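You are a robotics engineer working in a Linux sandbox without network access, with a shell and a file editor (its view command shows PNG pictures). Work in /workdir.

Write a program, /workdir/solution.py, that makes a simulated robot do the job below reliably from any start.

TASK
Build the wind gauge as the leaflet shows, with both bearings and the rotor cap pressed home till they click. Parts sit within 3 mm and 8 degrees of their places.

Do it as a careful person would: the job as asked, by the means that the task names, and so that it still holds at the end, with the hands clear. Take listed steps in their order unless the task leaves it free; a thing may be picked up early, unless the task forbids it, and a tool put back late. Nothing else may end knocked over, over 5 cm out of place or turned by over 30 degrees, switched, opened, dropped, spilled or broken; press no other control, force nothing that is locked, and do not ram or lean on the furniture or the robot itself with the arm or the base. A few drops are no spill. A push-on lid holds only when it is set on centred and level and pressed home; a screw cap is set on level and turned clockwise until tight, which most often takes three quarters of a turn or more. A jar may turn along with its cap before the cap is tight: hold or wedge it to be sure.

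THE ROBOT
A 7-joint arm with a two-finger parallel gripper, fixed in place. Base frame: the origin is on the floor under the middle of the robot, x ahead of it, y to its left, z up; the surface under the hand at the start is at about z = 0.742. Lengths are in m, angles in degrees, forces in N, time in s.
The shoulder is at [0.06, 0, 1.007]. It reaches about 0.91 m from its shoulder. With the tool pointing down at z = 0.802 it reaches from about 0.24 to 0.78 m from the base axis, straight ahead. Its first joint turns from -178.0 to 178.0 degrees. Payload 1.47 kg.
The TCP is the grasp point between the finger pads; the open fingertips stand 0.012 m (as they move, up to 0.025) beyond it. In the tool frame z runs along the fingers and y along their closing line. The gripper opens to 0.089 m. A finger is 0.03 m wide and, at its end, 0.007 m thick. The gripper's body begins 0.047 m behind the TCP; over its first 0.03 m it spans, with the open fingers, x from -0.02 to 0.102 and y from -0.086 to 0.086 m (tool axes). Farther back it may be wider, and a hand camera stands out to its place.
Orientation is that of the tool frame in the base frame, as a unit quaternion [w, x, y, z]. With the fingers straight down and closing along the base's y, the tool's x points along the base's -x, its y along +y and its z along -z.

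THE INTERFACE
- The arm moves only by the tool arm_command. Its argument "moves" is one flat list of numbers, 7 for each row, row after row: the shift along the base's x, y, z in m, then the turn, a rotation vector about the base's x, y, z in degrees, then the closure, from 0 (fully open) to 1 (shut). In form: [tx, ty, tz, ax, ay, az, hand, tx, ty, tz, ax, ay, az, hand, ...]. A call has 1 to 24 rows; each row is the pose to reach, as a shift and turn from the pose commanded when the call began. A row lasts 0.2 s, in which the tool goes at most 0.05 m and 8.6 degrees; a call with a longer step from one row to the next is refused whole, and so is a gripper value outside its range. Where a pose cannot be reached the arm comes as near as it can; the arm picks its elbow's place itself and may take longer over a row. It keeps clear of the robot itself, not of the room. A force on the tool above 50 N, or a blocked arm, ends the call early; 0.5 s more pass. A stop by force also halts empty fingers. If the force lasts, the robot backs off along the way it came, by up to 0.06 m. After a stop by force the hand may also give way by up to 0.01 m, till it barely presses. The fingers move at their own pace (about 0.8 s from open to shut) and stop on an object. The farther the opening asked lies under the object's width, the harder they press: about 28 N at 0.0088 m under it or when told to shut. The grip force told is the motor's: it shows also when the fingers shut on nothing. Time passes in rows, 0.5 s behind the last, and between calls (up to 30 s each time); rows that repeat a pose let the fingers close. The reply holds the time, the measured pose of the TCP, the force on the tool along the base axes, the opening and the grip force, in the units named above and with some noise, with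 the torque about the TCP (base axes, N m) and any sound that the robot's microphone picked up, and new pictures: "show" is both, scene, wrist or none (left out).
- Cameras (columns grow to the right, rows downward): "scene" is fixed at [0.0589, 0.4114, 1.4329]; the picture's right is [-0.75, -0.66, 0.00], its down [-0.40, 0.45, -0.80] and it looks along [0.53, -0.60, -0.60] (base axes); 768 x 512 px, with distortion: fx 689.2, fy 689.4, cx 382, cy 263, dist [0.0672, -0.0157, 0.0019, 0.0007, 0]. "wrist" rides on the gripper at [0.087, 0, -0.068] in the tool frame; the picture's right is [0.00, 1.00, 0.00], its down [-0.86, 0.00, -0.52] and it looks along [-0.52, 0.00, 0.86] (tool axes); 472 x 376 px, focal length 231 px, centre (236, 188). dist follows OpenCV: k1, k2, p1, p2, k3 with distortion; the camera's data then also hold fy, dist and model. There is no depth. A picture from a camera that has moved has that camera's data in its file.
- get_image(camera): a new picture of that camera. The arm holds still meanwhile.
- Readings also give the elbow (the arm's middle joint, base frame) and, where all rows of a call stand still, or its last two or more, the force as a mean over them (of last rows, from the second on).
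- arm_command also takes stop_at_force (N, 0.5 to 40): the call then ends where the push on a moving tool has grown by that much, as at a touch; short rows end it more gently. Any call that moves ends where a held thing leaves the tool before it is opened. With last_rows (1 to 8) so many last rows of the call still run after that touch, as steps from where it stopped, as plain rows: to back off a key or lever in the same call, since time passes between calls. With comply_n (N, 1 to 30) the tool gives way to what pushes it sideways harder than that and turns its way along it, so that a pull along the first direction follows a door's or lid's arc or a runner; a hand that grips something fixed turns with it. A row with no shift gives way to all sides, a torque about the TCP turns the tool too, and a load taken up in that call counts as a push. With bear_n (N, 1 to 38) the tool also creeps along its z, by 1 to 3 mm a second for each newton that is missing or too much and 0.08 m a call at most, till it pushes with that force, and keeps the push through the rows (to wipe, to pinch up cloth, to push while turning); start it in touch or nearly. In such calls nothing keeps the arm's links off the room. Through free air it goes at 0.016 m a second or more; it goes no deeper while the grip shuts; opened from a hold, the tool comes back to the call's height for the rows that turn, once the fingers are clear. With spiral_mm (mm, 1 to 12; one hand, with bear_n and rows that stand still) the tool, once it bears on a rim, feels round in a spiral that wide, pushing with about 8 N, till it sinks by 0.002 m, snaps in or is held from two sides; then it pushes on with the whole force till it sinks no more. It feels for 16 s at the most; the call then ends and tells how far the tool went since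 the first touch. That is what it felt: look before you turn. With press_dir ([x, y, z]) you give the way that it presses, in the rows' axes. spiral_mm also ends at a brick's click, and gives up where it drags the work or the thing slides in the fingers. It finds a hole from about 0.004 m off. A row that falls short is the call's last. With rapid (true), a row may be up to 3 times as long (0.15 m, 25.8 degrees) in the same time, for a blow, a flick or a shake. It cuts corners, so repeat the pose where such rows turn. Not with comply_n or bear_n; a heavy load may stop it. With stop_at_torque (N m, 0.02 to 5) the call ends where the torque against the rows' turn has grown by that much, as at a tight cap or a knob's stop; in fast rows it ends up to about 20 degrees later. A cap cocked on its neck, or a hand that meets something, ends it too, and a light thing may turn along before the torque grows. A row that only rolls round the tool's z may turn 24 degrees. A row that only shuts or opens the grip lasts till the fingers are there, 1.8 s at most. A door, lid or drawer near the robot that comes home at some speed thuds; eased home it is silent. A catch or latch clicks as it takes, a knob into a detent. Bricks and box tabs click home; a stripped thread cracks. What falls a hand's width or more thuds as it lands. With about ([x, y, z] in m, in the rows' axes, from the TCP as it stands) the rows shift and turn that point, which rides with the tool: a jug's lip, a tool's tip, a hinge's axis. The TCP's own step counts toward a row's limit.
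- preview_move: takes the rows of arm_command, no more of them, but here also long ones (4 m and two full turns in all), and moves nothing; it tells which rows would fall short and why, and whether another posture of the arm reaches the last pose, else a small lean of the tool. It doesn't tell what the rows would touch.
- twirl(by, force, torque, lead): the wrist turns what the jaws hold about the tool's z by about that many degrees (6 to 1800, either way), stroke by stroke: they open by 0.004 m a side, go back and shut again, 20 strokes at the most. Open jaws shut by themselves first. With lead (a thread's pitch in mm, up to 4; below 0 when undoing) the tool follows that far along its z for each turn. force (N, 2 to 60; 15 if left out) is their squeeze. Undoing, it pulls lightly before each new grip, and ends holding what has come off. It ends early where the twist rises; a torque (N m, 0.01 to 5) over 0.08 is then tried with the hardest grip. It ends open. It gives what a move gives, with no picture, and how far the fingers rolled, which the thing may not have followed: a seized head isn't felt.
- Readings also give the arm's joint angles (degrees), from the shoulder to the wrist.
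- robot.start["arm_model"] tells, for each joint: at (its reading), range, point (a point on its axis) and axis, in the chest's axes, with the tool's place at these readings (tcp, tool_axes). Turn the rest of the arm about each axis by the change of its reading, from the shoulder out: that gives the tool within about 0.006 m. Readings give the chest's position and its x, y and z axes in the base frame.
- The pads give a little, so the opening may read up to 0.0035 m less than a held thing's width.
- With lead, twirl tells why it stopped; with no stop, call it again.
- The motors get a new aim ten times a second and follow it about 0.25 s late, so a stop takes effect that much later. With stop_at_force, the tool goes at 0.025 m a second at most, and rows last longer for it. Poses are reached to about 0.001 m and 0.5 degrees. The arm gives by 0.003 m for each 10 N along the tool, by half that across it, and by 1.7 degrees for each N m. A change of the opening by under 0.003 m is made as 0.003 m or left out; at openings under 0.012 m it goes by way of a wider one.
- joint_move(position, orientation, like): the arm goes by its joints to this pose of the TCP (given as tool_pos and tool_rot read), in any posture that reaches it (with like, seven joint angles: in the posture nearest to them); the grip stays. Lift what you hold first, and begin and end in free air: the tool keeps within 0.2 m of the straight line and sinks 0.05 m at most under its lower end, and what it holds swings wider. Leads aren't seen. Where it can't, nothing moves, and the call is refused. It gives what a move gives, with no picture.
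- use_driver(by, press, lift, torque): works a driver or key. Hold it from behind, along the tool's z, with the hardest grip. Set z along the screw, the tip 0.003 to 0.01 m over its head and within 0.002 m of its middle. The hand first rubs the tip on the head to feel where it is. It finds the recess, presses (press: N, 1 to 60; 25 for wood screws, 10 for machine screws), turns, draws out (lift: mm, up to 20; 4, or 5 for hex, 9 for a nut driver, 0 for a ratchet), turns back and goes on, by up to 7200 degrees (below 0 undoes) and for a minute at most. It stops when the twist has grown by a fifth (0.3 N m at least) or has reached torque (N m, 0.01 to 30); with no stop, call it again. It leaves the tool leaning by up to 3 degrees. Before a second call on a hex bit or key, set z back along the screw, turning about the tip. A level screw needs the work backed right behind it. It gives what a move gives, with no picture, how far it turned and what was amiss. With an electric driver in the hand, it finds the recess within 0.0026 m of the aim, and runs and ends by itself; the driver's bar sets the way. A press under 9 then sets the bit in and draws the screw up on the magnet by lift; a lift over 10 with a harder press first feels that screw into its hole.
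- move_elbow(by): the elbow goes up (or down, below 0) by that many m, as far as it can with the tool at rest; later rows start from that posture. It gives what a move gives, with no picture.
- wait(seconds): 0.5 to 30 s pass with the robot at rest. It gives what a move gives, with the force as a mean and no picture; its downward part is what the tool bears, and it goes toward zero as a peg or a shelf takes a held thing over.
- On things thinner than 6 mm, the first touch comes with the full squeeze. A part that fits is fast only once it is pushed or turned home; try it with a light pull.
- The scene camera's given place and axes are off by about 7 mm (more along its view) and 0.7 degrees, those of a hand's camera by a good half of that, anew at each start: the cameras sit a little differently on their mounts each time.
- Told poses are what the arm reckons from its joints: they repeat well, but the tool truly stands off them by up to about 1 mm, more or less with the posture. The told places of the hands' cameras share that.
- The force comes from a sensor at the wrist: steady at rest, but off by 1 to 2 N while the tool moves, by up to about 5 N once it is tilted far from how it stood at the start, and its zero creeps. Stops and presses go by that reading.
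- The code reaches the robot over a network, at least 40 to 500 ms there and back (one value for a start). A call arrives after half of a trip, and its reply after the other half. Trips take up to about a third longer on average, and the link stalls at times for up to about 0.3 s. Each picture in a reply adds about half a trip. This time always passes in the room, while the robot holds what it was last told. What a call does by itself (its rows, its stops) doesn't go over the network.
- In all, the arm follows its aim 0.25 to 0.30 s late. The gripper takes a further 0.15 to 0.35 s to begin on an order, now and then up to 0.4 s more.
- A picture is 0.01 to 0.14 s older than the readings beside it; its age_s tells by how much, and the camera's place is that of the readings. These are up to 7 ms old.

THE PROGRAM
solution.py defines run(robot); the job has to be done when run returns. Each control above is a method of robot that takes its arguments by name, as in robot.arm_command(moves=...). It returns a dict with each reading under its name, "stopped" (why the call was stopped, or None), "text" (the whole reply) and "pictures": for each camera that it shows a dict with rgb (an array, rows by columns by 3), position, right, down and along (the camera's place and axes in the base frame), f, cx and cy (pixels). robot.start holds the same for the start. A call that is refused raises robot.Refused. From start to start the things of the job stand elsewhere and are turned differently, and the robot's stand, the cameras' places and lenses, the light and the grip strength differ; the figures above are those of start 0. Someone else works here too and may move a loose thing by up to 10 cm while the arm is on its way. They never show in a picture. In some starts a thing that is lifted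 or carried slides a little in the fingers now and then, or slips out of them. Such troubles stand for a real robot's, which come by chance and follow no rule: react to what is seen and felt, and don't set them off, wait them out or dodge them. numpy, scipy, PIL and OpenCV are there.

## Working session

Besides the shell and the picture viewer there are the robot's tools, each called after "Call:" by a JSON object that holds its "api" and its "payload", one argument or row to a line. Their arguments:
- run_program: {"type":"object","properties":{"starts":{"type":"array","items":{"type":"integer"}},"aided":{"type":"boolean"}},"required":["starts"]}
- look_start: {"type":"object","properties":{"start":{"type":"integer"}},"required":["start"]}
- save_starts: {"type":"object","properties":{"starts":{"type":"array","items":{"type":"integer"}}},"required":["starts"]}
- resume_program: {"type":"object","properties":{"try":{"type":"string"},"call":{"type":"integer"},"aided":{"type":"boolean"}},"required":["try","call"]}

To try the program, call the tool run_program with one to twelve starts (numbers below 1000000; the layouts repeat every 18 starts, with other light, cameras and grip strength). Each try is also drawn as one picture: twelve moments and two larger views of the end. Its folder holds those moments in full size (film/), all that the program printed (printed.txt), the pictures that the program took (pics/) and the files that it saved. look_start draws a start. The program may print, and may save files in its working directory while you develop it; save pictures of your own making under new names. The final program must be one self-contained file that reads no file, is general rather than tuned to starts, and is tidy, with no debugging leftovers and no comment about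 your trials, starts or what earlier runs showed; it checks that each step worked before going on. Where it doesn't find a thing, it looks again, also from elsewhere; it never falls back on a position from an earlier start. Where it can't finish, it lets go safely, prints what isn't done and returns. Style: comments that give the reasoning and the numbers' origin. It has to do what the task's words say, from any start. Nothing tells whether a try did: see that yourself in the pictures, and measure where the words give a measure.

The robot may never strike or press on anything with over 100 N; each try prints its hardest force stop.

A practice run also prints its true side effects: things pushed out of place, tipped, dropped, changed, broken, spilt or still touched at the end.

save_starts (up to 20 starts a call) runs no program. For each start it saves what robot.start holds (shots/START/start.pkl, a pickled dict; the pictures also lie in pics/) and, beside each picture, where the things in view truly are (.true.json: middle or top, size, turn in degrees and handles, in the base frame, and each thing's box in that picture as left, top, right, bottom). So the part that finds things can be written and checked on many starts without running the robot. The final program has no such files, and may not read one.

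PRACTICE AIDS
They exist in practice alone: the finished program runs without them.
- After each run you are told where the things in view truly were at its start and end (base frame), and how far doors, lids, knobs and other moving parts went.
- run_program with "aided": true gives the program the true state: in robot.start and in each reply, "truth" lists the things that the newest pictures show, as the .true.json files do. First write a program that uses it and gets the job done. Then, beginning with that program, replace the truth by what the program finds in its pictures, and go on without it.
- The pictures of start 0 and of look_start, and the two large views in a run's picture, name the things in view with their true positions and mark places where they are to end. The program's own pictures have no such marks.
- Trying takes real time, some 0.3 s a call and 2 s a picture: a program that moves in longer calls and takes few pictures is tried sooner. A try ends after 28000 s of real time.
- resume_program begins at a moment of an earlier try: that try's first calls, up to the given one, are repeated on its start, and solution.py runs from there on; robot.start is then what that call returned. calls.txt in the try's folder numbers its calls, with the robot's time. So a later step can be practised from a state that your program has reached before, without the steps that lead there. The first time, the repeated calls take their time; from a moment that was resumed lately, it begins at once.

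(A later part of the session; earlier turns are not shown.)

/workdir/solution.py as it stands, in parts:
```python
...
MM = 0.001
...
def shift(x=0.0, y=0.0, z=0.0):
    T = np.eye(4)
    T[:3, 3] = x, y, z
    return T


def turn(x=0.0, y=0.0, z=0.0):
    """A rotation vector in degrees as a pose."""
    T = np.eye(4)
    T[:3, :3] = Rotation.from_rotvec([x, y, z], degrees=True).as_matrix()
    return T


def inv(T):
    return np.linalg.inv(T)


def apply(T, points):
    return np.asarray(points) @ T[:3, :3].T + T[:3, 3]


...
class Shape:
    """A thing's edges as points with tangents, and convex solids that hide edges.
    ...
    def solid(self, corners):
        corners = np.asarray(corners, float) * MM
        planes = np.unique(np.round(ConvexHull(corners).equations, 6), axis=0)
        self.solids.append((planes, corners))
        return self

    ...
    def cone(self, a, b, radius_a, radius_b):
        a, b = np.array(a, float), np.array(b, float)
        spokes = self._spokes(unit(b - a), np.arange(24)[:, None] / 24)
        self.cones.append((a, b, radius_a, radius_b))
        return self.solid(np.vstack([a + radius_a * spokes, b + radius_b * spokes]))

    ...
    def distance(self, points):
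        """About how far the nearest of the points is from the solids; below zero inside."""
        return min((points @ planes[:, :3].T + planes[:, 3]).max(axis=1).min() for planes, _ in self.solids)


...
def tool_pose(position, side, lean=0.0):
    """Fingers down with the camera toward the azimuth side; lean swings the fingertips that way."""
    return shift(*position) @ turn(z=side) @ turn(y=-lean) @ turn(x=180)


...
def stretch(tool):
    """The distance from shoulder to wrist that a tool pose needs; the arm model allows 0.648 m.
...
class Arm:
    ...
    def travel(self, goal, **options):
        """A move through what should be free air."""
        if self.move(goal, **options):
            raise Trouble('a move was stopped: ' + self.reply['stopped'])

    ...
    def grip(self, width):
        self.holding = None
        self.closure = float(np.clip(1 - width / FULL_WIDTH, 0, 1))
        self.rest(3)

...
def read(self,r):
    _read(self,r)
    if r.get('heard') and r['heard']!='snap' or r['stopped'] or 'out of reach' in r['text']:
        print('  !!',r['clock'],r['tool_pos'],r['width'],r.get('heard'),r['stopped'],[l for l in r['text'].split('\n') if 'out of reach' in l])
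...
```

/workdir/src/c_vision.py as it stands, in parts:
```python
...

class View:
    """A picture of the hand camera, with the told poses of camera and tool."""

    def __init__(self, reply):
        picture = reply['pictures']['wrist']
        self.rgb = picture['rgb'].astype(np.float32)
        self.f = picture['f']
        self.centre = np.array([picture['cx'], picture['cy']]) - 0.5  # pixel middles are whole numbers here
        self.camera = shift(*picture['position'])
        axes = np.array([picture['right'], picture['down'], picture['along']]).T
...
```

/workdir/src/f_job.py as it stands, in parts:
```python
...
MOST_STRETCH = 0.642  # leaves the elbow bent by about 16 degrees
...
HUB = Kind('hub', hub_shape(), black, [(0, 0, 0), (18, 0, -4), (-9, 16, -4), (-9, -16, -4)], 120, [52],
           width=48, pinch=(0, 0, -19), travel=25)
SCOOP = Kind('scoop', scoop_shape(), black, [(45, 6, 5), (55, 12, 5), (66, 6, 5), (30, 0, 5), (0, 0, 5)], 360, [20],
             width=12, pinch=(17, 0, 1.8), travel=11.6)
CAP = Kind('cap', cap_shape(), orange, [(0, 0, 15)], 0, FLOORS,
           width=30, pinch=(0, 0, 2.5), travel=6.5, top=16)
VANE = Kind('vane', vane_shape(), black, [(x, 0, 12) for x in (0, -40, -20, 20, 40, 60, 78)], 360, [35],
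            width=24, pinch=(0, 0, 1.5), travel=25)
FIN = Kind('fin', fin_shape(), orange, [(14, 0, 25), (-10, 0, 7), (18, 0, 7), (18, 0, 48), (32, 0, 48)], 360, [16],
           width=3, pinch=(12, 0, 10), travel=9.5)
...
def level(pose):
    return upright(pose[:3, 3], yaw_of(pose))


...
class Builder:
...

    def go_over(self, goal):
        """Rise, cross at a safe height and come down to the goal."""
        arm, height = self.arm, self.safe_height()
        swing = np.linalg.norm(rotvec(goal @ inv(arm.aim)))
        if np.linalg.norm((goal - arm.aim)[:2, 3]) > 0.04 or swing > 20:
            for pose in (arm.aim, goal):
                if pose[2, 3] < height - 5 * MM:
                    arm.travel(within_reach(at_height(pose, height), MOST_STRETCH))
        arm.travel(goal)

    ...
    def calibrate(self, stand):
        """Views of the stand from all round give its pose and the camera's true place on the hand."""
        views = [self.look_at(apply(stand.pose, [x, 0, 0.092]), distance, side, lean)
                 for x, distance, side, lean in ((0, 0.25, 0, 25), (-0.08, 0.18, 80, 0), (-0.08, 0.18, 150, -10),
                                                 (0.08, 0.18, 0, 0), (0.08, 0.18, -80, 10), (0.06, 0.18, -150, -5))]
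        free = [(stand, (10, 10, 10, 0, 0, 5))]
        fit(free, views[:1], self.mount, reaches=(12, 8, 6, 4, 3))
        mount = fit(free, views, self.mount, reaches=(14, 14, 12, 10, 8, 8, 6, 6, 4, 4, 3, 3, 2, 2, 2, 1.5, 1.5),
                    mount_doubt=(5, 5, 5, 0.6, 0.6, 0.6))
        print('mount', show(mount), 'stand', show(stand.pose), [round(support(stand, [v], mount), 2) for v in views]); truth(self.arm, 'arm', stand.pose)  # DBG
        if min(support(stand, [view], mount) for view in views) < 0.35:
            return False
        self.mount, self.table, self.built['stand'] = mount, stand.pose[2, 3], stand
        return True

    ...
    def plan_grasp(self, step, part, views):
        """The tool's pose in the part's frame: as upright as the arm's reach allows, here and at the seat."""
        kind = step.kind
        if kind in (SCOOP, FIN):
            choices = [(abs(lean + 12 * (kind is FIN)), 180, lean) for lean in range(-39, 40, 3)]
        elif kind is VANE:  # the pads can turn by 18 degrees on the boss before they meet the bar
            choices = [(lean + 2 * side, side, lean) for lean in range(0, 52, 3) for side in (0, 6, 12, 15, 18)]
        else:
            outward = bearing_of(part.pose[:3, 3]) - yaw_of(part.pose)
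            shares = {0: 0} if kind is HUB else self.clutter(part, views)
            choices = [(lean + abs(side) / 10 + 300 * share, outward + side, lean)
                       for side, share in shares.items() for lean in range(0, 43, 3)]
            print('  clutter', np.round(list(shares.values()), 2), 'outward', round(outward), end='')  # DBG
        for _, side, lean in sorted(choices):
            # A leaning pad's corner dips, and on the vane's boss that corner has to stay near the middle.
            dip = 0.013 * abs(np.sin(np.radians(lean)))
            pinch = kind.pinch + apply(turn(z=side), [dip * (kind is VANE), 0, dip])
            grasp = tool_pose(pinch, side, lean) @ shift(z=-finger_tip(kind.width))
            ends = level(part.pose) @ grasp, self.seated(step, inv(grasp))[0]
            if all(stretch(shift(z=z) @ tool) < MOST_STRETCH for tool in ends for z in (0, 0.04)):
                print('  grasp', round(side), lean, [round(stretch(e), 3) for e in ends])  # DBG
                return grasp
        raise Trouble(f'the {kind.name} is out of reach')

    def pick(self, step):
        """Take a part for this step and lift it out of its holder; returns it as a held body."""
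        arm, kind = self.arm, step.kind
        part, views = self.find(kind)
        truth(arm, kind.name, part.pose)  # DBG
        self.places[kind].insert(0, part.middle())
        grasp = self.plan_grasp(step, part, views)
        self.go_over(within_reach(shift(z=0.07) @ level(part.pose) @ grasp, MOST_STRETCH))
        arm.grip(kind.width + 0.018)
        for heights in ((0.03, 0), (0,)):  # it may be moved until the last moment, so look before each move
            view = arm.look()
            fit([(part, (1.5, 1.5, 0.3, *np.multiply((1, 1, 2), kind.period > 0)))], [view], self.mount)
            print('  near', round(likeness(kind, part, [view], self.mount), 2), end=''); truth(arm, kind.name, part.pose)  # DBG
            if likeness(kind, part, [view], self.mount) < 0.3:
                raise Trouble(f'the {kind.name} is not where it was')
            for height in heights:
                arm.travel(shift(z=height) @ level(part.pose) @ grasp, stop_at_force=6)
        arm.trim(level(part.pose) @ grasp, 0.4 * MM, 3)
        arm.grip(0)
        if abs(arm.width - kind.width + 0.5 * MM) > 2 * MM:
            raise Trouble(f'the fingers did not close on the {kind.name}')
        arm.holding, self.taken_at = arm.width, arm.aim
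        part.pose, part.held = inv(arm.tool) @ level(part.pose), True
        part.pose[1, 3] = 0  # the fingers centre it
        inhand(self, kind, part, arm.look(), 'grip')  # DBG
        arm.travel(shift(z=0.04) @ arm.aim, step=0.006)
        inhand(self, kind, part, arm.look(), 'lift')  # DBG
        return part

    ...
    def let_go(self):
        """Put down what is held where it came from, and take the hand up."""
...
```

```bash
cd /workdir; cut -c1-200 runs/014_start158/printed.txt; sed -n '/== vane [0-9]/,$p' runs/014_start7/printed.txt | cut -c1-200 | head -30
```

```text
stand [0.39, 0.24, 0.32, 0.91, 0.35, 0.21, 0.68, 0.4, 0.43]
mount [ 0.8 -0.3  0.2][-0.  -0.3 -0. ] stand [ 686.6 -177.6  729.6][ -0.    0.  -94.8] [0.87, 0.8, 0.6, 0.78, 0.76, 0.72]
  T tilt 0 err [-0.4  0.4 -1.4] 0.2
== rotor bearing 70.7
  places [0.77, 0.74, 0.46, 0.37]
  found [0.72, 0.69, 0.23]  T tilt 0 err [-0.1  0.3 -1.9] 0.0
  clutter [0.05 0.05 0.05 0.05 0.04 0.02 0.   0.01 0.01 0.01 0.01 0.03 0.05] outward -45  grasp -45 0 [0.605, 0.57]
  near 0.91  T tilt 0 err [-0.5  0.6 -1.8] 0.0
  near 0.97  T tilt 0 err [-0.5  0.6 -1.5] 0.0
    grip [ 0.5 -0.  -0.6] [-0.  -0.1  0. ] 0.99 0.03  T tilt 0 err [-0.5  0.7 -1.5] 0.0
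    lift [-0.7  0.1  0.9] [-0.  -0.3 -0. ] 0.94 0.03  T tilt 0 err [-0.2 -0.4 -1.1] 0.0
   gauge 0.7    over [0.4 0.1 0.2] [-0.   0.8 -0. ] 0.94 0.03  T tilt 0 err [-0.6 -0.  -0.7] 0.0
   held 0.94 par 0.7  T tilt 0 err [-0.2 -0.2 -0.9] 0.0
   gauge 0.68    over [ 0.6 -0.  -0.9] [ 0.   1.2 -0. ] 0.95 0.03  T tilt 0 err [-0.2  0.  -1.2] 0.0
   held 0.83 par 0.68  T tilt 0 err [-0.3  0.  -1.1] 0.0
  in  . . . [ 0.5 -0.   1.4]F[ 2.2 -0.2  0.6] [ 0.6 -0.   1.2]F[0.3 0.  2.1] [ 0.8 -0.1  1.2]F[-0.6  0.1  4.2]
   gauge 0.63  result [0.2 0.4 0.7][1.6 0.5 0. ] 0.86  T tilt 0 err [-0.1  0.  -1.1] 0.0
  press [-2.  0. 26.] ['snap'] [-0.5 -0.1 -2.1]
== vane bearing 163.6
  found [0.73]  T tilt 0 err [ 0.4  0.1 -1.7] 0.0
  clutter [0.06 0.06 0.07 0.06 0.03 0.01 0.   0.   0.   0.   0.02 0.05 0.06] outward -39  grasp -39 0 [0.578, 0.612]
  near 0.81  T tilt 0 err [-0.1  0.3 -1.7] 0.0
  near 0.98  T tilt 0 err [ 0.1  0.2 -1.4] 0.0
    grip [-0.1  0.1  0.1] [-0.1 -0.3  0. ] 0.99 0.0296  T tilt 0 err [-0.1 -0.1 -1.4] 0.0
    lift [-0.6  0.1  0.6] [-0.  -0.1  0. ] 0.93 0.0296  T tilt 0 err [ 0.   0.2 -1.1] 0.0
   gauge 0.61    over [ 0.  -0.3 -0.2] [0.1 0.7 0. ] 0.93 0.0296  T tilt 0 err [-0.2 -0.2 -0.7] 0.0
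   held 0.93 par 0.61  T tilt 0 err [-0.3  0.1 -0.8] 0.0
   gauge 0.65    over [ 1.  -0.2 -0.8] [0.1 1.  0. ] 0.96 0.0296  T tilt 0 err [-0.4 -0.1 -1.3] 0.0
   held 0.96 par 0.65  T tilt 0 err [-0.2 -0.1 -1.2] 0.0
  in  . . . . . [0.4 0.1 0.3]F[-0.5  0.   2.4] [0.5 0.  0.2]F[-0.6  0.2  4.2]
   gauge 0.74  result [0.2 0.2 0.2][-0.5 -0.8 -0. ] 0.91  T tilt 0 err [-0.4 -0.2 -0.9] -0.0
  press [-0. -0. 15.] ['snap'] [-0.5 -0.5 -2.2]
== hub 250.6
  places [0.75, 0.1, 0.05]
  found [0.77]  T tilt 0 err [-0.   0.3 -1.4] 0.5
  clutter [0] outward -10  grasp -10 0 [0.633, 0.571]
  near 0.69  T tilt 0 err [-0.6 -0.2 -1.6] 0.2
  near 0.63  T tilt 0 err [-0.8 -0.2 -1.3] 0.4
    grip [-0.  -0.2 -0. ] [-0.2 -0.4  0.3] 0.48 0.048  T tilt 1 err [-0.6 -0.6 -1.3] 0.4
    lift [-0.6 -0.2  0.2] [-0.3 -0.4  0.2] 0.48 0.048  T tilt 1 err [ 0.3 -0.4 -1.3] 0.4
   gauge 0.69    over [-0.5  0.1  0.4] [-0.3 -0.3  0.3] 0.55 0.048  T tilt 1 err [-0.1  0.1 -1.6] 0.4
   held 0.55 par 0.69  T tilt 1 err [-0.3 -0.1 -1.8] 0.1
   gauge 0.7    over [ 0.  -0.3  0.2] [-0.  -0.3  0.2] 0.58 0.048  T tilt 0 err [-0.5 -0.8 -1.1] 0.1
   held 0.54 par 0.71  T tilt 0 err [-0.6 -0.7 -1.2] -0.1
  in  . . . . . . . . . . . . [-0.4  0.1 -1. ]F[-0.2 -0.1  2. ] [-0.4  0.1 -1. ]F[-1.   0.   4.2]
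   gauge 0.65  result [ 0.1  0.2 -0.9][0.7 0.3 0.3] 0.71  T tilt 0 err [ 0.1  0.2 -1.3] 0.5
== first scoop 336.9
  places [0.8, 0.7, 0.7, 0.39]
  found [0.8, 0.79, 0.74, 0.2, 0.17]  T tilt 0 err [ 0.2 -0.1 -2.4] 0.0
  grasp 180 0 [0.636, 0.573]
  near 0.74  T tilt 0 err [-0.6 -0.2 -2. ] 0.5
  near 0.53  T tilt 0 err [-0.3  0.5 -1.7] 0.3
    grip [ 0.4  0.4 -1.7] [-0.2 -1.4 -0.2] 0.6 0.012  T tilt 0 err [-0.6  0.5 -2.2] 0.3
    lift [-2.1  0.1  0.2] [-0.1 -1.1 -0.4] 0.81 0.012  T tilt 0 err [ 0.3  0.9 -2. ] 0.3
   gauge 0.74    over [-4.1  0.   2. ] [-0.1 -2.7 -0.2] 0.75 0.012  T tilt 1 err [ 0.5  1.  -2.1] -0.4
   held 0.7 par 0.69  T tilt 1 err [ 0.5 -0.4 -2. ] -0.3
   gauge 0.72    over [-0.9  0.4  0.7] [-0.1 -0.9 -0. ] 0.59 0.012  T tilt 0 err [-0.  -0.1 -1.7] -0.3
   held 0.58 par 0.68  T tilt 0 err [ 0.1 -0.2 -1.7] -0.1
  in  . . . . . . . [ 0.2 -0.3 -0.3]F[0.4 0.  1.7] [ 0.4 -0.5 -0.5]F[ 0.  -0.1  3.6]
   gauge 0.64  result [ 1.  -0.1  0.7][-3.6  3.8 -1.3] 0.67  T tilt 6 err [ 0.1 -0.  -0.9] -0.1
== second scoop 421.7
  found [0.82, 0.74, 0.23, 0.21, 0.19]  T tilt 1 err [-0.   0.1 -2. ] 0.1
  grasp 180 0 [0.563, 0.547]
  near 0.75  T tilt 1 err [-0.7  0.1 -1.8] 0.4
  near 0.56  T tilt 1 err [-0.3  0.7 -1.5] 0.3
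    grip [ 0.   0.2 -1.3] [-0.4 -2.6 -0.1] 0.56 0.012  T tilt 0 err [-0.3  0.7 -2. ] 0.3
    lift [-1.7  0.4  0.4] [-0.3 -0.6 -0.3] 0.83 0.012  T tilt 0 err [-0.   0.1 -2. ] 0.3
   gauge 0.56    over [-3.6  0.6  1.3] [-0.4 -2.  -0.4] 0.79 0.012  T tilt 1 err [ 0.9 -0.7 -1.9] 0.3
   held 0.79 par 0.67  T tilt 1 err [-0.8 -0.2 -1.8] 0.7
   gauge 0.51    over [ 0.3 -0.2  0.7] [-0.  -0.7  0.1] 0.56 0.012  T tilt 2 err [-1.1  0.3 -1.6] 0.9
   held 0.54 par 0.58  T tilt 2 err [-1.1  0.4 -1.8] 0.9
  in  . . . [-0.  -0.2 10.9]F[-1.4  0.8  3.2] . . . . [-0.5  0.7  0. ]F[-0.6  0.4  2. ] [-0.4  0.8  0. ]F[-1.2  0.6  4. ]
   gauge 0.55  result [ 1.2  0.2 -0.4][0.1 5.6 0.2] 0.75  T tilt 5 err [-0.3  0.2 -2.7] 0.6
== third scoop 493.7
  found [0.83, 0.27, 0.25, 0.19]  T tilt 1 err [ 0.   0.4 -1.8] 0.1
  grasp 180 0 [0.491, 0.601]
  near 0.66  T tilt 1 err [-0.1  0.6 -1.5] 0.7
  near 0.55  T tilt 1 err [-0.2  1.  -1.4] 0.6
    grip [ 0.2  0.1 -1.2] [-0.  -1.8 -0.3] 0.53 0.012  T tilt 1 err [ 0.3  1.  -1.8] -0.4
    lift [-2.1 -0.1  0.2] [ 0.1 -0.5 -0.4] 0.82 0.012  T tilt 1 err [ 0.3  0.7 -2.1] -0.4
   gauge 0.66    over [-0.8  0.1  0. ] [ 0.   1.3 -0.2] 0.74 0.012  T tilt 1 err [-0.7 -0.5 -1.5] -0.3
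   held 0.7 par 0.62  T tilt 1 err [-0.1 -0.1 -1.5] -0.1
   gauge 0.61    over [-0.2  0.2 -0.2] [-0.1 -0.3 -0.1] 0.65 0.012  T tilt 3 err [ 0.1  0.2 -1.8] 0.6
   held 0.62 par 0.62  T tilt 3 err [ 0.2  0.4 -1.7] 0.7
  in  . . . . . . . . [ 0.7 -0.  -0.6]F[0.1 0.3 2.1] [ 0.7 -0.  -0.6]F[-0.2  0.4  4. ]
   gauge 0.64  result [ 0.6 -0.2  0.7][ 2.6  4.5 -0.6] 0.73  T tilt 4 err [ 0.3  0.4 -0.9] -0.5
== cap 572.8
  places [0.87, 0.28, 0.19, 0.17]
  found [0.84]  T tilt 0 err [-0.   0.5 -1.6] 0.0
  clutter [0.01 0.06 0.11 0.12 0.1  0.06 0.08 0.07 0.05 0.01 0.   0.   0.01] outward 19  grasp 79 0 [0.539, 0.574]
  near 0.8  T tilt 0 err [-0.4  0.5 -1.5] 0.0
  near 0.58  T tilt 0 err [-0.3  0.4 -1.6] 0.0
    grip [-0.7 -0.   0.8] [-0.   0.6  0. ] 0.62 0.0296  T tilt 0 err [ 0.1  0.5 -1.6] 0.0
    lift [-1.9  0.   1.9] [ 0.1 -0.1  0. ] 0.88 0.0296  T tilt 0 err [-0.4  0.4 -1.6] 0.0
   gauge 0.61    over [-0.6 -0.2  0.5] [ 0.1  0.7 -0. ] 0.83 0.0292  T tilt 1 err [-0.1  0.5 -1.8] -0.0
   held 0.8 par 0.55  T tilt 1 err [-0.3  0.9 -1.9] -0.0
   gauge 0.66    over [-0.   0.5  0.6] [-0.1  0.6 -0. ] 0.82 0.0292  T tilt 1 err [-0.   0.5 -1.5] 0.0
   held 0.68 par 0.58  T tilt 1 err [ 0.1  0.3 -1.6] 0.0
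  in  . . [-0.1 -0.   6.1]F[0.5 0.1 1.5] . . [0.2 0.1 1. ]F[-0.  -0.2  2. ] [0.4 0.1 0.9]F[-0.3 -0.1  3.7]
   gauge 0.61  result [0.  0.4 1.2][ 1.8 -2.4 -0. ] 0.8  T tilt 0 err [ 0.1 -0.3 -0.7] -0.0
  press [-2.  1. 16.] ['snap'] [-0.   0.2 -2.6]
== vane 664.3
  places [0.57, 0.34, 0.32, 0.3]
  found [0.79, 0.47, 0.16, 0.07, 0.05]  T tilt 2 err [ 0.4 -0.2 -2.1] -0.5
  grasp 18 48 [0.64, 0.51]
  near 0.87  T tilt 2 err [ 0.3 -0.5 -2.1] -0.5
  near 0.81  T tilt 2 err [ 0.3 -0.6 -2.1] -0.4
    grip [-0.   1.2  0.5] [-0.2  2.1 -0.5] 0.37 0.024  T tilt 1 err [-0.  -0.7 -2.1] -2.4
    lift [-0.3  0.6  0.3] [-0.2  0.4  0.2] 0.37 0.024  T tilt 1 err [-0.7 -0.6 -2.4] -2.4
   gauge 0.31   gauge 0.39    over [-1.3  0.1  2.1] [ 0.  -0.1 -0.3] 0.24 0.0236  T tilt 1 err [-0.3 -0.5 -0.4] -6.6
   held 0.18 par 0.31  T tilt 1 err [ 0.1 -0.7 -0.2] -6.8
   gauge 0.27   gauge 0.57    over [-5.2 -0.2  4. ] [ 0.1 -3.4 -0. ] 0.23 0.0232  T tilt 1 err [-0.3 -0.6  6. ] -8.8
   held 0.14 par 0.39  T tilt 1 err [-0.  -0.5  5.9] -9.0
   gauge 0.28   gauge 0.57    over [-0.3 -0.4  4.1] [0.1 6.4 0.3] 0.18 0.0232  T tilt 2 err [ 1.1 -0.9  9.8] -8.6
   held 0.15 par 0.36  T tilt 2 err [ 1.6 -0.7  9.8] -8.9
   gauge 0.39    over [-0.1 -0.4  1.9] [0.  1.5 0.3] 0.16 0.0232  T tilt 1 err [ 1.2 -0.1  9.9] -9.4
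   held 0.16 par 0.37  T tilt 1 err [ 1.9 -0.3 10.2] -9.8
  FAILED  . . . . [-0.2 -0.  23.1]F[ 1.2 -0.2  1.5] . . . [-0.1 -0.1 11.1]F[ 0.7 -0.1  2.7] [ 0.1 -0.1 11.1]F[-3.1  1.   5.4] [-0.1 -0.1 11.1]F[-0.3  0.2  4.4] [-0.1 -0.1 11.1]F[-0.3  0.2  4.4] [-0.1 
   gauge 0.47    over [-3.6 -0.1  1.7] [ 0.1 -3.1 -0.2] 0.16 0.0232  T tilt 1 err [ 1.3  0.6 10.5] -9.7
   held 0.15 par 0.37  T tilt 1 err [ 1.8  0.5 10.8] -10.1
   gauge 0.3vane: the vane does not go in.
      D wind gauge arm [0.686, -0.178, 0.777] -95.0 0
      D rotor hub [0.696, -0.068, 0.837] -92.0 0
      D wind scoop [0.702, -0.119, 0.854] -92.0 2
      D wind scoop [0.65, -0.048, 0.854] 148.0 2
      D wind scoop [0.737, -0.038, 0.854] 28.0 2
      D wind vane [0.539, -0.215, 0.917] -34.0 17
      D tail fin [0.623, -0.459, 0.77] -112.0 0
      D sealed bearing [0.676, -0.287, 0.825] -98.0 0
      D sealed bearing [0.696, -0.068, 0.825] -73.0 0
      D rotor cap [0.696, -0.068, 0.868] -174.0 0
      D vane parts tray [0.62, -0.48, 0.748] -112.0 0
      D rotor parts tray [0.686, 0.124, 0.748] -95.0 0
  !! 869.2 [0.6876, -0.4932, 0.8035] 0.0232 None stopped in row 13: the force on the tool changed by as much as was asked; the commanded pose now lies on the row's line, as far along as the tool got [
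  found [0.79, 0.45, 0.05]  T tilt 1 err [ 0.6 -0.4 -1.8] 0.4
  grasp 12 42 [0.639, 0.533]
  near 0.76  T tilt 1 err [ 0.6 -0.7 -1.8] 0.3
  near 0.74  T tilt 1 err [ 0.9 -1.  -1.8] 0.3
    grip [0.3 0.  0.2] [ 0.   0.3 -0.1] 0.91 0.0236  T tilt 0 err [-0.   0.1 -1.9] 0.3
    lift [0.1 0.2 1. ] [ 0.   1.  -0.2] 0.94 0.0236  T tilt 0 err [-0.2 -0.4 -2.2] 0.3
   gauge 0.81    over [0.4 0.  1.1] [ 0.   1.3 -0.1] 0.9 0.0236  T tilt 0 err [-0.1  0.2 -2. ] -0.3
   held 0.91 par 0.73  T tilt 0 err [ 0.  -0.4 -1.7] -0.2
   gauge 0.7    over [-0.3  0.3  0.7] [-0.   1.1 -0.1] 0.89 0.0236  T tilt 0 err [ 0.3 -1.3 -2.3] -0.3
   held 0.9 par 0.6  T tilt 0 err [ 0.1 -1.3 -2.5] -0.3
  in  . . . [-0.1  0.3 23.6]F[-0.2 -0.6  1.4] [-0.1 -0.5 22.8]F[-0.8 -1.3  3.1] [-0.3 -0.3 21. ]F[-0.6 -1.6 -0.8] [-0.5 -0.4 17.8]F[-0.4 -1.1 -0.3] . . . . . . [-0.9 -0.5 -1.3]F[-0.3  0.   2.3] [-0.9 
   gauge 0.64  result [-0.2 -0.3 -0.6][ 0.1 -0.5  0.2] 0.78  T tilt 0 err [ 0.2 -0.4 -1.5] -0.1
== fin 956.3
  places [0.74, 0.11, 0.07, 0.06]
  found [0.71, 0.18, 0.1, 0.09, 0.07]  T tilt 0 err [ 0.7  0.2 -1.6] 0.7
  grasp 180 -12 [0.636, 0.619]
  near 0.93  T tilt 0 err [ 0.2 -0.5 -1.6] 0.6
  !! 991.6 [0.6239, -0.4564, 0.8038] 0.0212 None stopped in row 1: the force on the tool changed by as much as was asked; the commanded pose now lies on the row's line, as far along as the tool got []
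fin: a move was stopped: stopped in row 1: the force on the tool changed by as much as was asked; the commanded pose now lies on the row's line, as far along as the tool got.
      D wind gauge arm [0.686, -0.178, 0.777] -95.0 0
      D rotor hub [0.696, -0.068, 0.837] -92.0 0
      D wind scoop [0.702, -0.119, 0.854] -92.0 2
      D wind scoop [0.65, -0.048, 0.854] 148.0 2
      D wind scoop [0.737, -0.038, 0.854] 28.0 2
      D wind vane [0.675, -0.29, 0.83] -95.0 3
      D tail fin [0.623, -0.459, 0.77] -112.0 0
      D sealed bearing [0.676, -0.287, 0.825] -98.0 0
      D sealed bearing [0.696, -0.068, 0.825] -73.0 0
      D rotor cap [0.696, -0.068, 0.868] -174.0 0
      D vane parts tray [0.621, -0.48, 0.748] -112.0 0
  found [0.72, 0.16, 0.13, 0.07, 0.06]  T tilt 0 err [ 0.9  0.  -2.1] 0.8
  grasp 180 -12 [0.636, 0.619]
  near 0.94  T tilt 0 err [ 0.2 -0.5 -2.2] 0.5
  !! 1022.0 [0.6243, -0.4551, 0.8044] 0.0212 None stopped in row 1: the force on the tool changed by as much as was asked; the commanded pose now lies on the row's line, as far along as the tool got [
fin: a move was stopped: stopped in row 1: the force on the tool changed by as much as was asked; the commanded pose now lies on the row's line, as far along as the tool got.
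      D wind gauge arm [0.686, -0.178, 0.777] -95.0 0
      D rotor hub [0.696, -0.068, 0.837] -92.0 0
      D wind scoop [0.702, -0.119, 0.854] -92.0 2
      D wind scoop [0.65, -0.048, 0.854] 148.0 2
      D wind scoop [0.737, -0.038, 0.854] 28.0 2
      D wind vane [0.675, -0.29, 0.83] -95.0 3
      D tail fin [0.623, -0.459, 0.77] -112.0 0
      D sealed bearing [0.676, -0.287, 0.825] -98.0 0
      D sealed bearing [0.696, -0.068, 0.825] -73.0 0
      D rotor cap [0.696, -0.068, 0.868] -174.0 0
      D vane parts tray [0.621, -0.48, 0.748] -112.0 0
  found [0.74, 0.19, 0.13, 0.1, 0.08]  T tilt 0 err [ 0.9  0.1 -1.3] 0.7
  grasp 180 -12 [0.636, 0.619]
  near 0.97  T tilt 0 err [ 0.3 -0.2 -1.4] 0.5
  !! 1053.2 [0.6246, -0.4566, 0.8046] 0.0208 None stopped in row 1: the force on the tool changed by as much as was asked; the commanded pose now lies on the row's line, as far along as the tool got [
fin: a move was stopped: stopped in row 1: the force on the tool changed by as much as was asked; the commanded pose now lies on the row's line, as far along as the tool got.
      D wind gauge arm [0.686, -0.178, 0.777] -95.0 0
      D rotor hub [0.696, -0.068, 0.837] -92.0 0
      D wind scoop [0.702, -0.119, 0.854] -92.0 2
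      D wind scoop [0.65, -0.048, 0.854] 148.0 2
      D wind scoop [0.737, -0.038, 0.854] 28.0 2
      D wind vane [0.675, -0.29, 0.83] -96.0 3
      D tail fin [0.623, -0.459, 0.77] -112.0 0
      D sealed bearing [0.676, -0.287, 0.825] -98.0 0
      D sealed bearing [0.696, -0.068, 0.825] -73.0 0
      D rotor cap [0.696, -0.068, 0.868] -174.0 0
      D vane parts tray [0.621, -0.48, 0.748] -112.0 0
  found [0.76, 0.18, 0.11, 0.06, 0.05]  T tilt 0 err [ 0.6  0.4 -1.2] 0.8
  grasp 180 -12 [0.636, 0.619]
  near 0.95  T tilt 0 err [ 0.4 -0.3 -1.2] 0.7
  !! 1083.0 [0.6243, -0.4566, 0.8053] 0.0208 None stopped in row 1: the force on the tool changed by as much as was asked; the commanded pose now lies on the row's line, as far along as the tool got [
fin: a move was stopped: stopped in row 1: the force on the tool changed by as much as was asked; the commanded pose now lies on the row's line, as far along as the tool got.
      D wind gauge arm [0.686, -0.178, 0.777] -95.0 0
      D rotor hub [0.696, -0.068, 0.837] -92.0 0
      D wind scoop [0.702, -0.119, 0.854] -92.0 2
      D wind scoop [0.65, -0.048, 0.854] 148.0 2
      D wind scoop [0.737, -0.038, 0.854] 28.0 2
      D wind vane [0.675, -0.29, 0.83] -97.0 3
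      D tail fin [0.623, -0.459, 0.77] -112.0 0
      D sealed bearing [0.676, -0.287, 0.825] -98.0 0
      D sealed bearing [0.696, -0.068, 0.825] -73.0 0
      D rotor cap [0.696, -0.068, 0.868] -174.0 0
      D vane parts tray [0.621, -0.48, 0.748] -112.0 0
TROUBLE the fin could not be set in
.
.
.
--------------------------------------------------------------------------------------------------------------------------------------------------------------------------------------------------------
== vane 737.3
  places [0.81, 0.38, 0.37, 0.3]
  found [0.85, 0.5, 0.24, 0.23, 0.1]  T tilt 2 err [ 1.   0.6 -0.3] 0.1
  grasp 12 51 [0.642, 0.493]
  near 0.96  T tilt 2 err [ 0.8  0.4 -0.1] 0.2
  near 0.95  T tilt 2 err [ 0.6  0.5 -0.2] 0.2
    grip [-0.2 -0.2  0.9] [-0.1 -0.5  0. ] 0.92 0.0238  T tilt 1 err [ 0.8  0.4 -0.2] 0.2
    lift [-0.2 -0.4  0.8] [ 0.  -0.5  0. ] 0.94 0.0238  T tilt 1 err [ 1.   0.3 -0.2] 0.2
   gauge 0.82    over [-0.1 -0.4  0.7] [ 0.  -0.4 -0. ] 0.95 0.0238  T tilt 1 err [ 0.5  0.1 -0.2] 0.3
   held 0.92 par 0.85  T tilt 1 err [ 1.1 -0.1 -0. ] 0.3
   gauge 0.85    over [-0.2 -0.3  0.7] [ 0.1  0.  -0. ] 0.94 0.0238  T tilt 1 err [0.3 0.8 0. ] -0.3
   held 0.89 par 0.84  T tilt 1 err [ 0.4  0.8 -0.1] -0.3
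  in  . . . . [ 0.1 -0.3 22.1]F[ 0.9 -0.9  0.5] . . . . . . . [ 0.1 -0.1 -0.5]F[ 0.1 -0.3  2.1] [ 0.1 -0.1 -0.5]F[-0.7  0.3  4.5]
   gauge 0.81  result [-0.1  0.6 -0.3][ 1.8 -0.2  1.3] 0.83  T tilt 0 err [0.9 0.8 0.1] 0.5
== fin 834.9
  places [0.79, 0.19, 0.15, 0.15]
  found [0.8, 0.19, 0.09, 0.03, 0.02]  T tilt 0 err [ 0.2  0.8 -1. ] 0.1
  grasp 180 -15 [0.637, 0.591]
  near 0.95  T tilt 0 err [-0.1  0.2 -1. ] -0.0
  !! 859.0 [0.6163, -0.4891, 0.81] 0.0208 None stopped in row 1: the force on the tool changed by as much as was asked; the commanded pose now lies on the row's line, as far along as the tool got []
fin: a move was stopped: stopped in row 1: the force on the tool changed by as much as was asked; the commanded pose now lies on the row's line, as far along as the tool got.
      D wind gauge arm [0.653, -0.196, 0.777] -93.0 0
      D rotor hub [0.659, -0.086, 0.838] -93.0 0
      D wind scoop [0.663, -0.136, 0.854] -93.0 2
      D wind scoop [0.613, -0.065, 0.854] 147.0 2
      D wind scoop [0.7, -0.056, 0.854] 27.0 2
      D wind vane [0.648, -0.308, 0.831] -92.0 3
      D tail fin [0.614, -0.494, 0.771] -104.0 0
      D sealed bearing [0.659, -0.086, 0.825] -68.0 0
      D sealed bearing [0.648, -0.306, 0.825] -98.0 0
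```

```bash
cd /workdir && python3 - <<'EOF'
s=open('src/c_vision.py').read()
s=s.replace('''class View:
''','''def wrist_shape():
    """The palm, wrist and camera in the tool frame, a little larger than the task describes them."""
    shape = Shape().cone([0, 0, -85], [0, 0, -300], 52, 52)
    for xs, zs in (((-30, 40), (-47, -100)), ((55, 122), (-58, -120))):
        shape.solid([(x, y, z) for x in xs for y in (-55, 55) for z in zs])
    return shape


class View:
''')
open('src/c_vision.py','w').write(s)
s=open('src/f_job.py').read()
s=s.replace('''        if kind in (SCOOP, FIN):
            choices = [(abs(lean + 12 * (kind is FIN)), 180, lean) for lean in range(-39, 40, 3)]
        elif kind is VANE:  # the pads can turn by 18 degrees on the boss before they meet the bar
            choices = [(lean + 2 * side, side, lean) for lean in range(0, 52, 3) for side in (0, 6, 12, 15, 18)]
''','''        if kind is SCOOP:
            choices = [(abs(lean), 180, lean) for lean in range(-39, 40, 3)]
        elif kind is FIN:
            choices = [(abs(lean + 6), 180, lean) for lean in range(-24, 13, 3)]
            choices += [(20 + abs(lean), 0, lean) for lean in range(-12, 40, 3)]
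        elif kind is VANE:
            choices = [(lean + side ** 2 / 4, side, lean) for lean in range(0, 52, 3) for side in (0, 6, 12, 22)]
''')
s=s.replace('''            choices = [(lean + abs(side) / 10 + 300 * share, outward + side, lean)''','''            choices = [(abs(lean - 9 * (kind is HUB)) + abs(side) / 10 + 300 * share, outward + side, lean)''')
s=s.replace('''            if all(stretch(shift(z=z) @ tool) < MOST_STRETCH for tool in ends for z in (0, 0.04)):
                print('  grasp', round(side), lean, [round(stretch(e), 3) for e in ends])  # DBG
''','''            if any(stretch(shift(z=z) @ tool) > MOST_STRETCH for tool in ends for z in (0, 0.04)):
                continue
            if min(self.clearance(wrist_shape(), tool) for tool in ends) > 8 * MM:
                print('  grasp', round(side), lean, [round(stretch(e), 3) for e in ends], [round(self.clearance(wrist_shape(), e), 3) for e in ends])  # DBG
''')
s=s.replace('''    def go_over(self, goal):
''','''    def clearance(self, shape, tool):
        """How far a shape that rides with the tool stays from the gauge."""
        return min(shape.distance(apply(inv(tool) @ body.pose, body.shape.points)) for body in self.built.values())

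    def go_over(self, goal):
''')
s=s.replace('''        arm.grip(0)
        if abs(arm.width - kind.width''','''        arm.grip(0)
        if kind is VANE and grasp[0, 1] > np.sin(np.radians(15)):
            # So far askew the pads meet the bar and hold badly. Turn the vane in its holder and begin again.
            arm.travel(level(part.pose) @ turn(z=12) @ grasp, swing=2)
            self.let_go()
            return self.pick(step)
        if abs(arm.width - kind.width''')
s=s.replace("pinch=(17, 0, 1.8)","pinch=(17, 0, 2.5)").replace("pinch=(0, 0, 2.5), travel=6.5","pinch=(0, 0, 3.5), travel=6.5")
s=s.replace('''(0.06, 0.18, -150, -5))]''','''(0.06, 0.18, -150, -5),
                                                 (0, 0.24, 0, 50))]''')
open('src/f_job.py','w').write(s)
EOF
cat src/[a-fx]_*.py > solution.py && python3 -c "
from solution import *
print(tool_pose([0,0,0],22,45)[0,1], np.sin(np.radians(15)))"
```

```text
0.37460659341591196 0.25881904510252074
```

Call:
{"api": "run_program", "payload": {
  "starts": [14,149,155,103,148,25,3,144,110,16,17,9],
  "aided": true
}}

```text
start 14: the program ran to its end; ended at 909 s after 558 calls; force stops 0; side effects: none; picture: runs/015_start14/film.png
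truly, at the start (base frame, m): wind gauge arm middle [0.687, -0.177, 0.786], turned -95.0 degrees; rotor hub middle [0.743, 0.189, 0.779], turned -95.0 degrees; wind scoop middle [0.768, 0.096, 0.765], turned -95.0 degrees; wind scoop middle [0.693, 0.102, 0.765], turned -95.0 degrees; wind scoop middle [0.618, 0.109, 0.765], turned -95.0 degrees; wind vane middle [0.686, -0.502, 0.772], turned -111.0 degrees; tail fin middle [0.623, -0.459, 0.779], turned -112.0 degrees; sealed bearing middle [0.566, -0.415, 0.751], turned -112.0 degrees; sealed bearing middle [0.538, -0.484, 0.751], turned -112.0 degrees; rotor cap middle [0.643, 0.198, 0.752], turned -95.0 degrees
truly, at the end (base frame, m): wind gauge arm middle [0.687, -0.177, 0.786], turned -95.0 degrees; rotor hub middle [0.696, -0.068, 0.846], turned -93.0 degrees; wind scoop middle [0.701, -0.118, 0.863], turned -92.0 degrees; wind scoop middle [0.65, -0.047, 0.863], turned 147.0 degrees; wind scoop middle [0.737, -0.038, 0.863], turned 27.0 degrees; wind vane middle [0.677, -0.29, 0.839], turned -94.0 degrees; tail fin middle [0.672, -0.361, 0.88], turned -94.0 degrees; sealed bearing middle [0.678, -0.287, 0.834], turned -107.0 degrees; rotor cap middle [0.696, -0.068, 0.877], turned -179.0 degrees; vane parts tray middle [0.62, -0.479, 0.757], turned -111.0 degrees; wind gauge leaflet middle [0.91, -0.239, 0.873], turned -96.0 degrees
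------------------------------------------------------------------------------------------------------------------------------------------------------------------------------------------------------------------------------------------------------------------------------------------------------------------------------------------------------------------------------------------------------------------------------------------------------------------------------------------------------------------------------------------------------------------------------------------------------------------------------------------------------------------------------------------------------------------------------------------------------------------------------------------------------------------------------------------------------------------------------------------------------------------------------------------------------------------------------------------------------------------------------------------------------------------------------------------------------------------------------------------------------------------------------------------------------------------------------------------------------------------------------------------------------------------------------------------------------------------------------------------------------------------------------------------------------------------------------------------------------------------------------------------------------------------------------------------------------------------------------------------------------------------------------------------------------------------------------------------------------------------------------------------------------------------------------------------------------------------------------------------------------------------------------------------------------------------------------------------------------------------------------------------------------------------------------------------------------------------------------------------------------------------------------------------------------------------------------------------------------------------------------------------------------------------------------------------------------------------------------------------------------------------------------------------------------------------------------------------------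---------------------------------------------------------------------------------------------------

start 149: the program ran to its end; ended at 769 s after 499 calls; force stops 0; side effects: none; picture: runs/015_start149/film.png
truly, at the start (base frame, m): wind gauge arm middle [0.709, -0.061, 0.791], turned -87.0 degrees; rotor hub middle [0.714, 0.31, 0.784], turned -87.0 degrees; wind scoop middle [0.751, 0.221, 0.77], turned -87.0 degrees; wind scoop middle [0.676, 0.217, 0.77], turned -87.0 degrees; wind scoop middle [0.601, 0.213, 0.77], turned -87.0 degrees; wind vane middle [0.746, -0.347, 0.776], turned -93.0 degrees; tail fin middle [0.673, -0.326, 0.784], turned -93.0 degrees; sealed bearing middle [0.604, -0.302, 0.756], turned -93.0 degrees; sealed bearing middle [0.6, -0.377, 0.756], turned -93.0 degrees; rotor cap middle [0.614, 0.304, 0.757], turned -87.0 degrees
truly, at the end (base frame, m): wind gauge arm middle [0.709, -0.061, 0.791], turned -87.0 degrees; rotor hub middle [0.703, 0.049, 0.851], turned -85.0 degrees; wind scoop middle [0.714, 0.0, 0.868], turned -85.0 degrees; wind scoop middle [0.654, 0.063, 0.868], turned 155.0 degrees; wind scoop middle [0.739, 0.084, 0.868], turned 35.0 degrees; wind vane middle [0.715, -0.174, 0.844], turned -88.0 degrees; tail fin middle [0.717, -0.245, 0.885], turned -89.0 degrees; sealed bearing middle [0.715, -0.171, 0.839], turned -79.0 degrees; sealed bearing middle [0.703, 0.049, 0.839], turned -54.0 degrees; rotor cap middle [0.703, 0.049, 0.882], turned -171.0 degrees; vane parts tray middle [0.676, -0.346, 0.762], turned -93.0 degrees; wind gauge leaflet middle [0.917, -0.11, 0.877], turned -86.0 degrees
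------------------------------------------------------------------------------------------------------------------------------------------------------------------------------------------------------------------------------------------------------------------------------------------------------------------------------------------------------------------------------------------------------------------------------------------------------------------------------------------------------------------------------------------------------------------------------------------------------------------------------------------------------------------------------------------------------------------------------------------------------------------------------------------------------------------------------------------------------------------------------------------------------------------------------------------------------------------------------------------------------------------------------------------------------------------------------------------------------------------------------------------------------------------------------------------------------------------------------------------------------------------------------------------------------------------------------------------------------------------------------------------------------------------------------------------------------------------------------------------------------------------------------------------------------------------------------------------------------------------------------------------------------------------------------------------------------------------------------------------------------------------------------------------------------------------------------------------------------------------------------------------------------------------------------------------------------------------------------------------------------------------------------------------------------------------------------------------------------------------------------------------------------------------------------------------------------------------------------------------------------------------------------------------------------------------------------------------------------------------------------------------------------------------------------------------------------------------------------------------------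---------------------------------------------------------------------------------------------------

start 155: the program ran to its end; ended at 1021 s after 644 calls; force stops 0; side effects: none; picture: runs/015_start155/film.png
truly, at the start (base frame, m): wind gauge arm middle [0.649, -0.116, 0.794], turned -94.0 degrees; rotor hub middle [0.696, 0.251, 0.787], turned -94.0 degrees; wind scoop middle [0.723, 0.159, 0.773], turned -94.0 degrees; wind scoop middle [0.648, 0.163, 0.773], turned -94.0 degrees; wind scoop middle [0.574, 0.168, 0.773], turned -94.0 degrees; wind vane middle [0.67, -0.396, 0.78], turned -90.0 degrees; tail fin middle [0.595, -0.379, 0.788], turned -90.0 degrees; sealed bearing middle [0.525, -0.359, 0.759], turned -90.0 degrees; sealed bearing middle [0.525, -0.434, 0.759], turned -90.0 degrees; rotor cap middle [0.597, 0.258, 0.76], turned -94.0 degrees
truly, at the end (base frame, m): wind gauge arm middle [0.647, -0.115, 0.794], turned -92.0 degrees; rotor hub middle [0.65, -0.005, 0.854], turned -88.0 degrees; wind scoop middle [0.659, -0.055, 0.871], turned -88.0 degrees; wind scoop middle [0.603, 0.012, 0.871], turned 152.0 degrees; wind scoop middle [0.689, 0.028, 0.871], turned 32.0 degrees; wind vane middle [0.644, -0.228, 0.847], turned -91.0 degrees; tail fin middle [0.643, -0.299, 0.888], turned -91.0 degrees; sealed bearing middle [0.644, -0.225, 0.842], turned -88.0 degrees; rotor cap middle [0.65, -0.005, 0.886], turned -165.0 degrees; vane parts tray middle [0.599, -0.399, 0.765], turned -90.0 degrees; wind gauge leaflet middle [0.873, -0.187, 0.881], turned -94.0 degrees
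------------------------------------------------------------------------------------------------------------------------------------------------------------------------------------------------------------------------------------------------------------------------------------------------------------------------------------------------------------------------------------------------------------------------------------------------------------------------------------------------------------------------------------------------------------------------------------------------------------------------------------------------------------------------------------------------------------------------------------------------------------------------------------------------------------------------------------------------------------------------------------------------------------------------------------------------------------------------------------------------------------------------------------------------------------------------------------------------------------------------------------------------------------------------------------------------------------------------------------------------------------------------------------------------------------------------------------------------------------------------------------------------------------------------------------------------------------------------------------------------------------------------------------------------------------------------------------------------------------------------------------------------------------------------------------------------------------------------------------------------------------------------------------------------------------------------------------------------------------------------------------------------------------------------------------------------------------------------------------------------------------------------------------------------------------------------------------------------------------------------------------------------------------------------------------------------------------------------------------------------------------------------------------------------------------------------------------------------------------------------------------------------------------------------------------------------------------------------------------------------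---------------------------------------------------------------------------------------------------

start 103: the program ran to its end; ended at 381 s after 272 calls; force stops 0; side effects: none; picture: runs/015_start103/film.png
truly, at the start (base frame, m): wind gauge arm middle [0.701, 0.07, 0.784], turned -75.0 degrees; rotor hub middle [0.631, 0.434, 0.778], turned -75.0 degrees; wind scoop middle [0.686, 0.355, 0.763], turned -75.0 degrees; wind scoop middle [0.613, 0.336, 0.763], turned -75.0 degrees; wind scoop middle [0.541, 0.317, 0.763], turned -75.0 degrees; wind vane middle [0.8, -0.206, 0.77], turned -82.0 degrees; tail fin middle [0.724, -0.199, 0.778], turned -82.0 degrees; sealed bearing middle [0.652, -0.19, 0.749], turned -82.0 degrees; sealed bearing middle [0.663, -0.264, 0.749], turned -82.0 degrees; rotor cap middle [0.534, 0.409, 0.75], turned -75.0 degrees; vane parts tray middle [0.732, -0.219, 0.755], turned -82.0 degrees
truly, at the end (base frame, m): wind gauge arm middle [0.699, 0.071, 0.784], turned -74.0 degrees; rotor hub middle [0.631, 0.434, 0.778], turned -75.0 degrees; wind scoop middle [0.686, 0.355, 0.763], turned -75.0 degrees; wind scoop middle [0.613, 0.336, 0.763], turned -75.0 degrees; wind scoop middle [0.541, 0.317, 0.763], turned -75.0 degrees; wind vane middle [0.8, -0.206, 0.77], turned -82.0 degrees; tail fin middle [0.724, -0.2, 0.778], turned -82.0 degrees; sealed bearing middle [0.652, -0.19, 0.749], turned -82.0 degrees; sealed bearing middle [0.643, -0.297, 0.749], turned 17.0 degrees; rotor cap middle [0.534, 0.409, 0.75], turned -75.0 degrees; vane parts tray middle [0.732, -0.219, 0.755], turned -82.0 degrees; wind gauge leaflet middle [0.931, 0.073, 0.871], turned -75.0 degrees
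------------------------------------------------------------------------------------------------------------------------------------------------------------------------------------------------------------------------------------------------------------------------------------------------------------------------------------------------------------------------------------------------------------------------------------------------------------------------------------------------------------------------------------------------------------------------------------------------------------------------------------------------------------------------------------------------------------------------------------------------------------------------------------------------------------------------------------------------------------------------------------------------------------------------------------------------------------------------------------------------------------------------------------------------------------------------------------------------------------------------------------------------------------------------------------------------------------------------------------------------------------------------------------------------------------------------------------------------------------------------------------------------------------------------------------------------------------------------------------------------------------------------------------------------------------------------------------------------------------------------------------------------------------------------------------------------------------------------------------------------------------------------------------------------------------------------------------------------------------------------------------------------------------------------------------------------------------------------------------------------------------------------------------------------------------------------------------------------------------------------------------------------------------------------------------------------------------------------------------------------------------------------------------------------------------------------------------------------------------------------------------------------------------------------------------------------------------------------------------------------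---------------------------------------------------------------------------------------------------

start 148: the program ran to its end; ended at 707 s after 419 calls; force stops 0; side effects: none; picture: runs/015_start148/film.png
truly, at the start (base frame, m): wind gauge arm middle [0.682, -0.003, 0.787], turned -88.0 degrees; rotor hub middle [0.695, 0.368, 0.78], turned -88.0 degrees; wind scoop middle [0.73, 0.278, 0.766], turned -88.0 degrees; wind scoop middle [0.655, 0.276, 0.766], turned -88.0 degrees; wind scoop middle [0.58, 0.273, 0.766], turned -88.0 degrees; wind vane middle [0.725, -0.288, 0.772], turned -91.0 degrees; tail fin middle [0.651, -0.269, 0.78], turned -91.0 degrees; sealed bearing middle [0.581, -0.248, 0.752], turned -91.0 degrees; sealed bearing middle [0.58, -0.323, 0.752], turned -91.0 degrees; rotor cap middle [0.595, 0.365, 0.753], turned -88.0 degrees; vane parts tray middle [0.655, -0.29, 0.758], turned -91.0 degrees
truly, at the end (base frame, m): wind gauge arm middle [0.682, -0.003, 0.787], turned -88.0 degrees; rotor hub middle [0.678, 0.107, 0.847], turned -89.0 degrees; wind scoop middle [0.686, 0.057, 0.863], turned -89.0 degrees; wind scoop middle [0.63, 0.125, 0.863], turned 151.0 degrees; wind scoop middle [0.717, 0.139, 0.863], turned 31.0 degrees; wind vane middle [0.725, -0.288, 0.772], turned -91.0 degrees; tail fin middle [0.651, -0.269, 0.78], turned -91.0 degrees; sealed bearing middle [0.685, -0.113, 0.835], turned -75.0 degrees; rotor cap middle [0.679, 0.1, 0.883], turned -158.0 degrees
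------------------------------------------------------------------------------------------------------------------------------------------------------------------------------------------------------------------------------------------------------------------------------------------------------------------------------------------------------------------------------------------------------------------------------------------------------------------------------------------------------------------------------------------------------------------------------------------------------------------------------------------------------------------------------------------------------------------------------------------------------------------------------------------------------------------------------------------------------------------------------------------------------------------------------------------------------------------------------------------------------------------------------------------------------------------------------------------------------------------------------------------------------------------------------------------------------------------------------------------------------------------------------------------------------------------------------------------------------------------------------------------------------------------------------------------------------------------------------------------------------------------------------------------------------------------------------------------------------------------------------------------------------------------------------------------------------------------------------------------------------------------------------------------------------------------------------------------------------------------------------------------------------------------------------------------------------------------------------------------------------------------------------------------------------------------------------------------------------------------------------------------------------------------------------------------------------------------------------------------------------------------------------------------------------------------------------------------------------------------------------------------------------------------------------------------------------------------------------------------------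---------------------------------------------------------------------------------------------------

start 25: the program ran to its end; ended at 810 s after 512 calls; force stops 0; side effects: none; picture: runs/015_start25/film.png
truly, at the start (base frame, m): wind gauge arm middle [0.661, 0.004, 0.794], turned -93.0 degrees; rotor hub middle [0.705, 0.372, 0.787], turned -93.0 degrees; wind scoop middle [0.733, 0.28, 0.773], turned -93.0 degrees; wind scoop middle [0.658, 0.284, 0.773], turned -93.0 degrees; wind scoop middle [0.583, 0.288, 0.773], turned -93.0 degrees; wind vane middle [0.69, -0.329, 0.78], turned -104.0 degrees; tail fin middle [0.622, -0.295, 0.788], turned -104.0 degrees; sealed bearing middle [0.559, -0.258, 0.759], turned -104.0 degrees; sealed bearing middle [0.541, -0.331, 0.759], turned -104.0 degrees; rotor cap middle [0.605, 0.378, 0.76], turned -93.0 degrees; vane parts tray middle [0.622, -0.315, 0.765], turned -104.0 degrees
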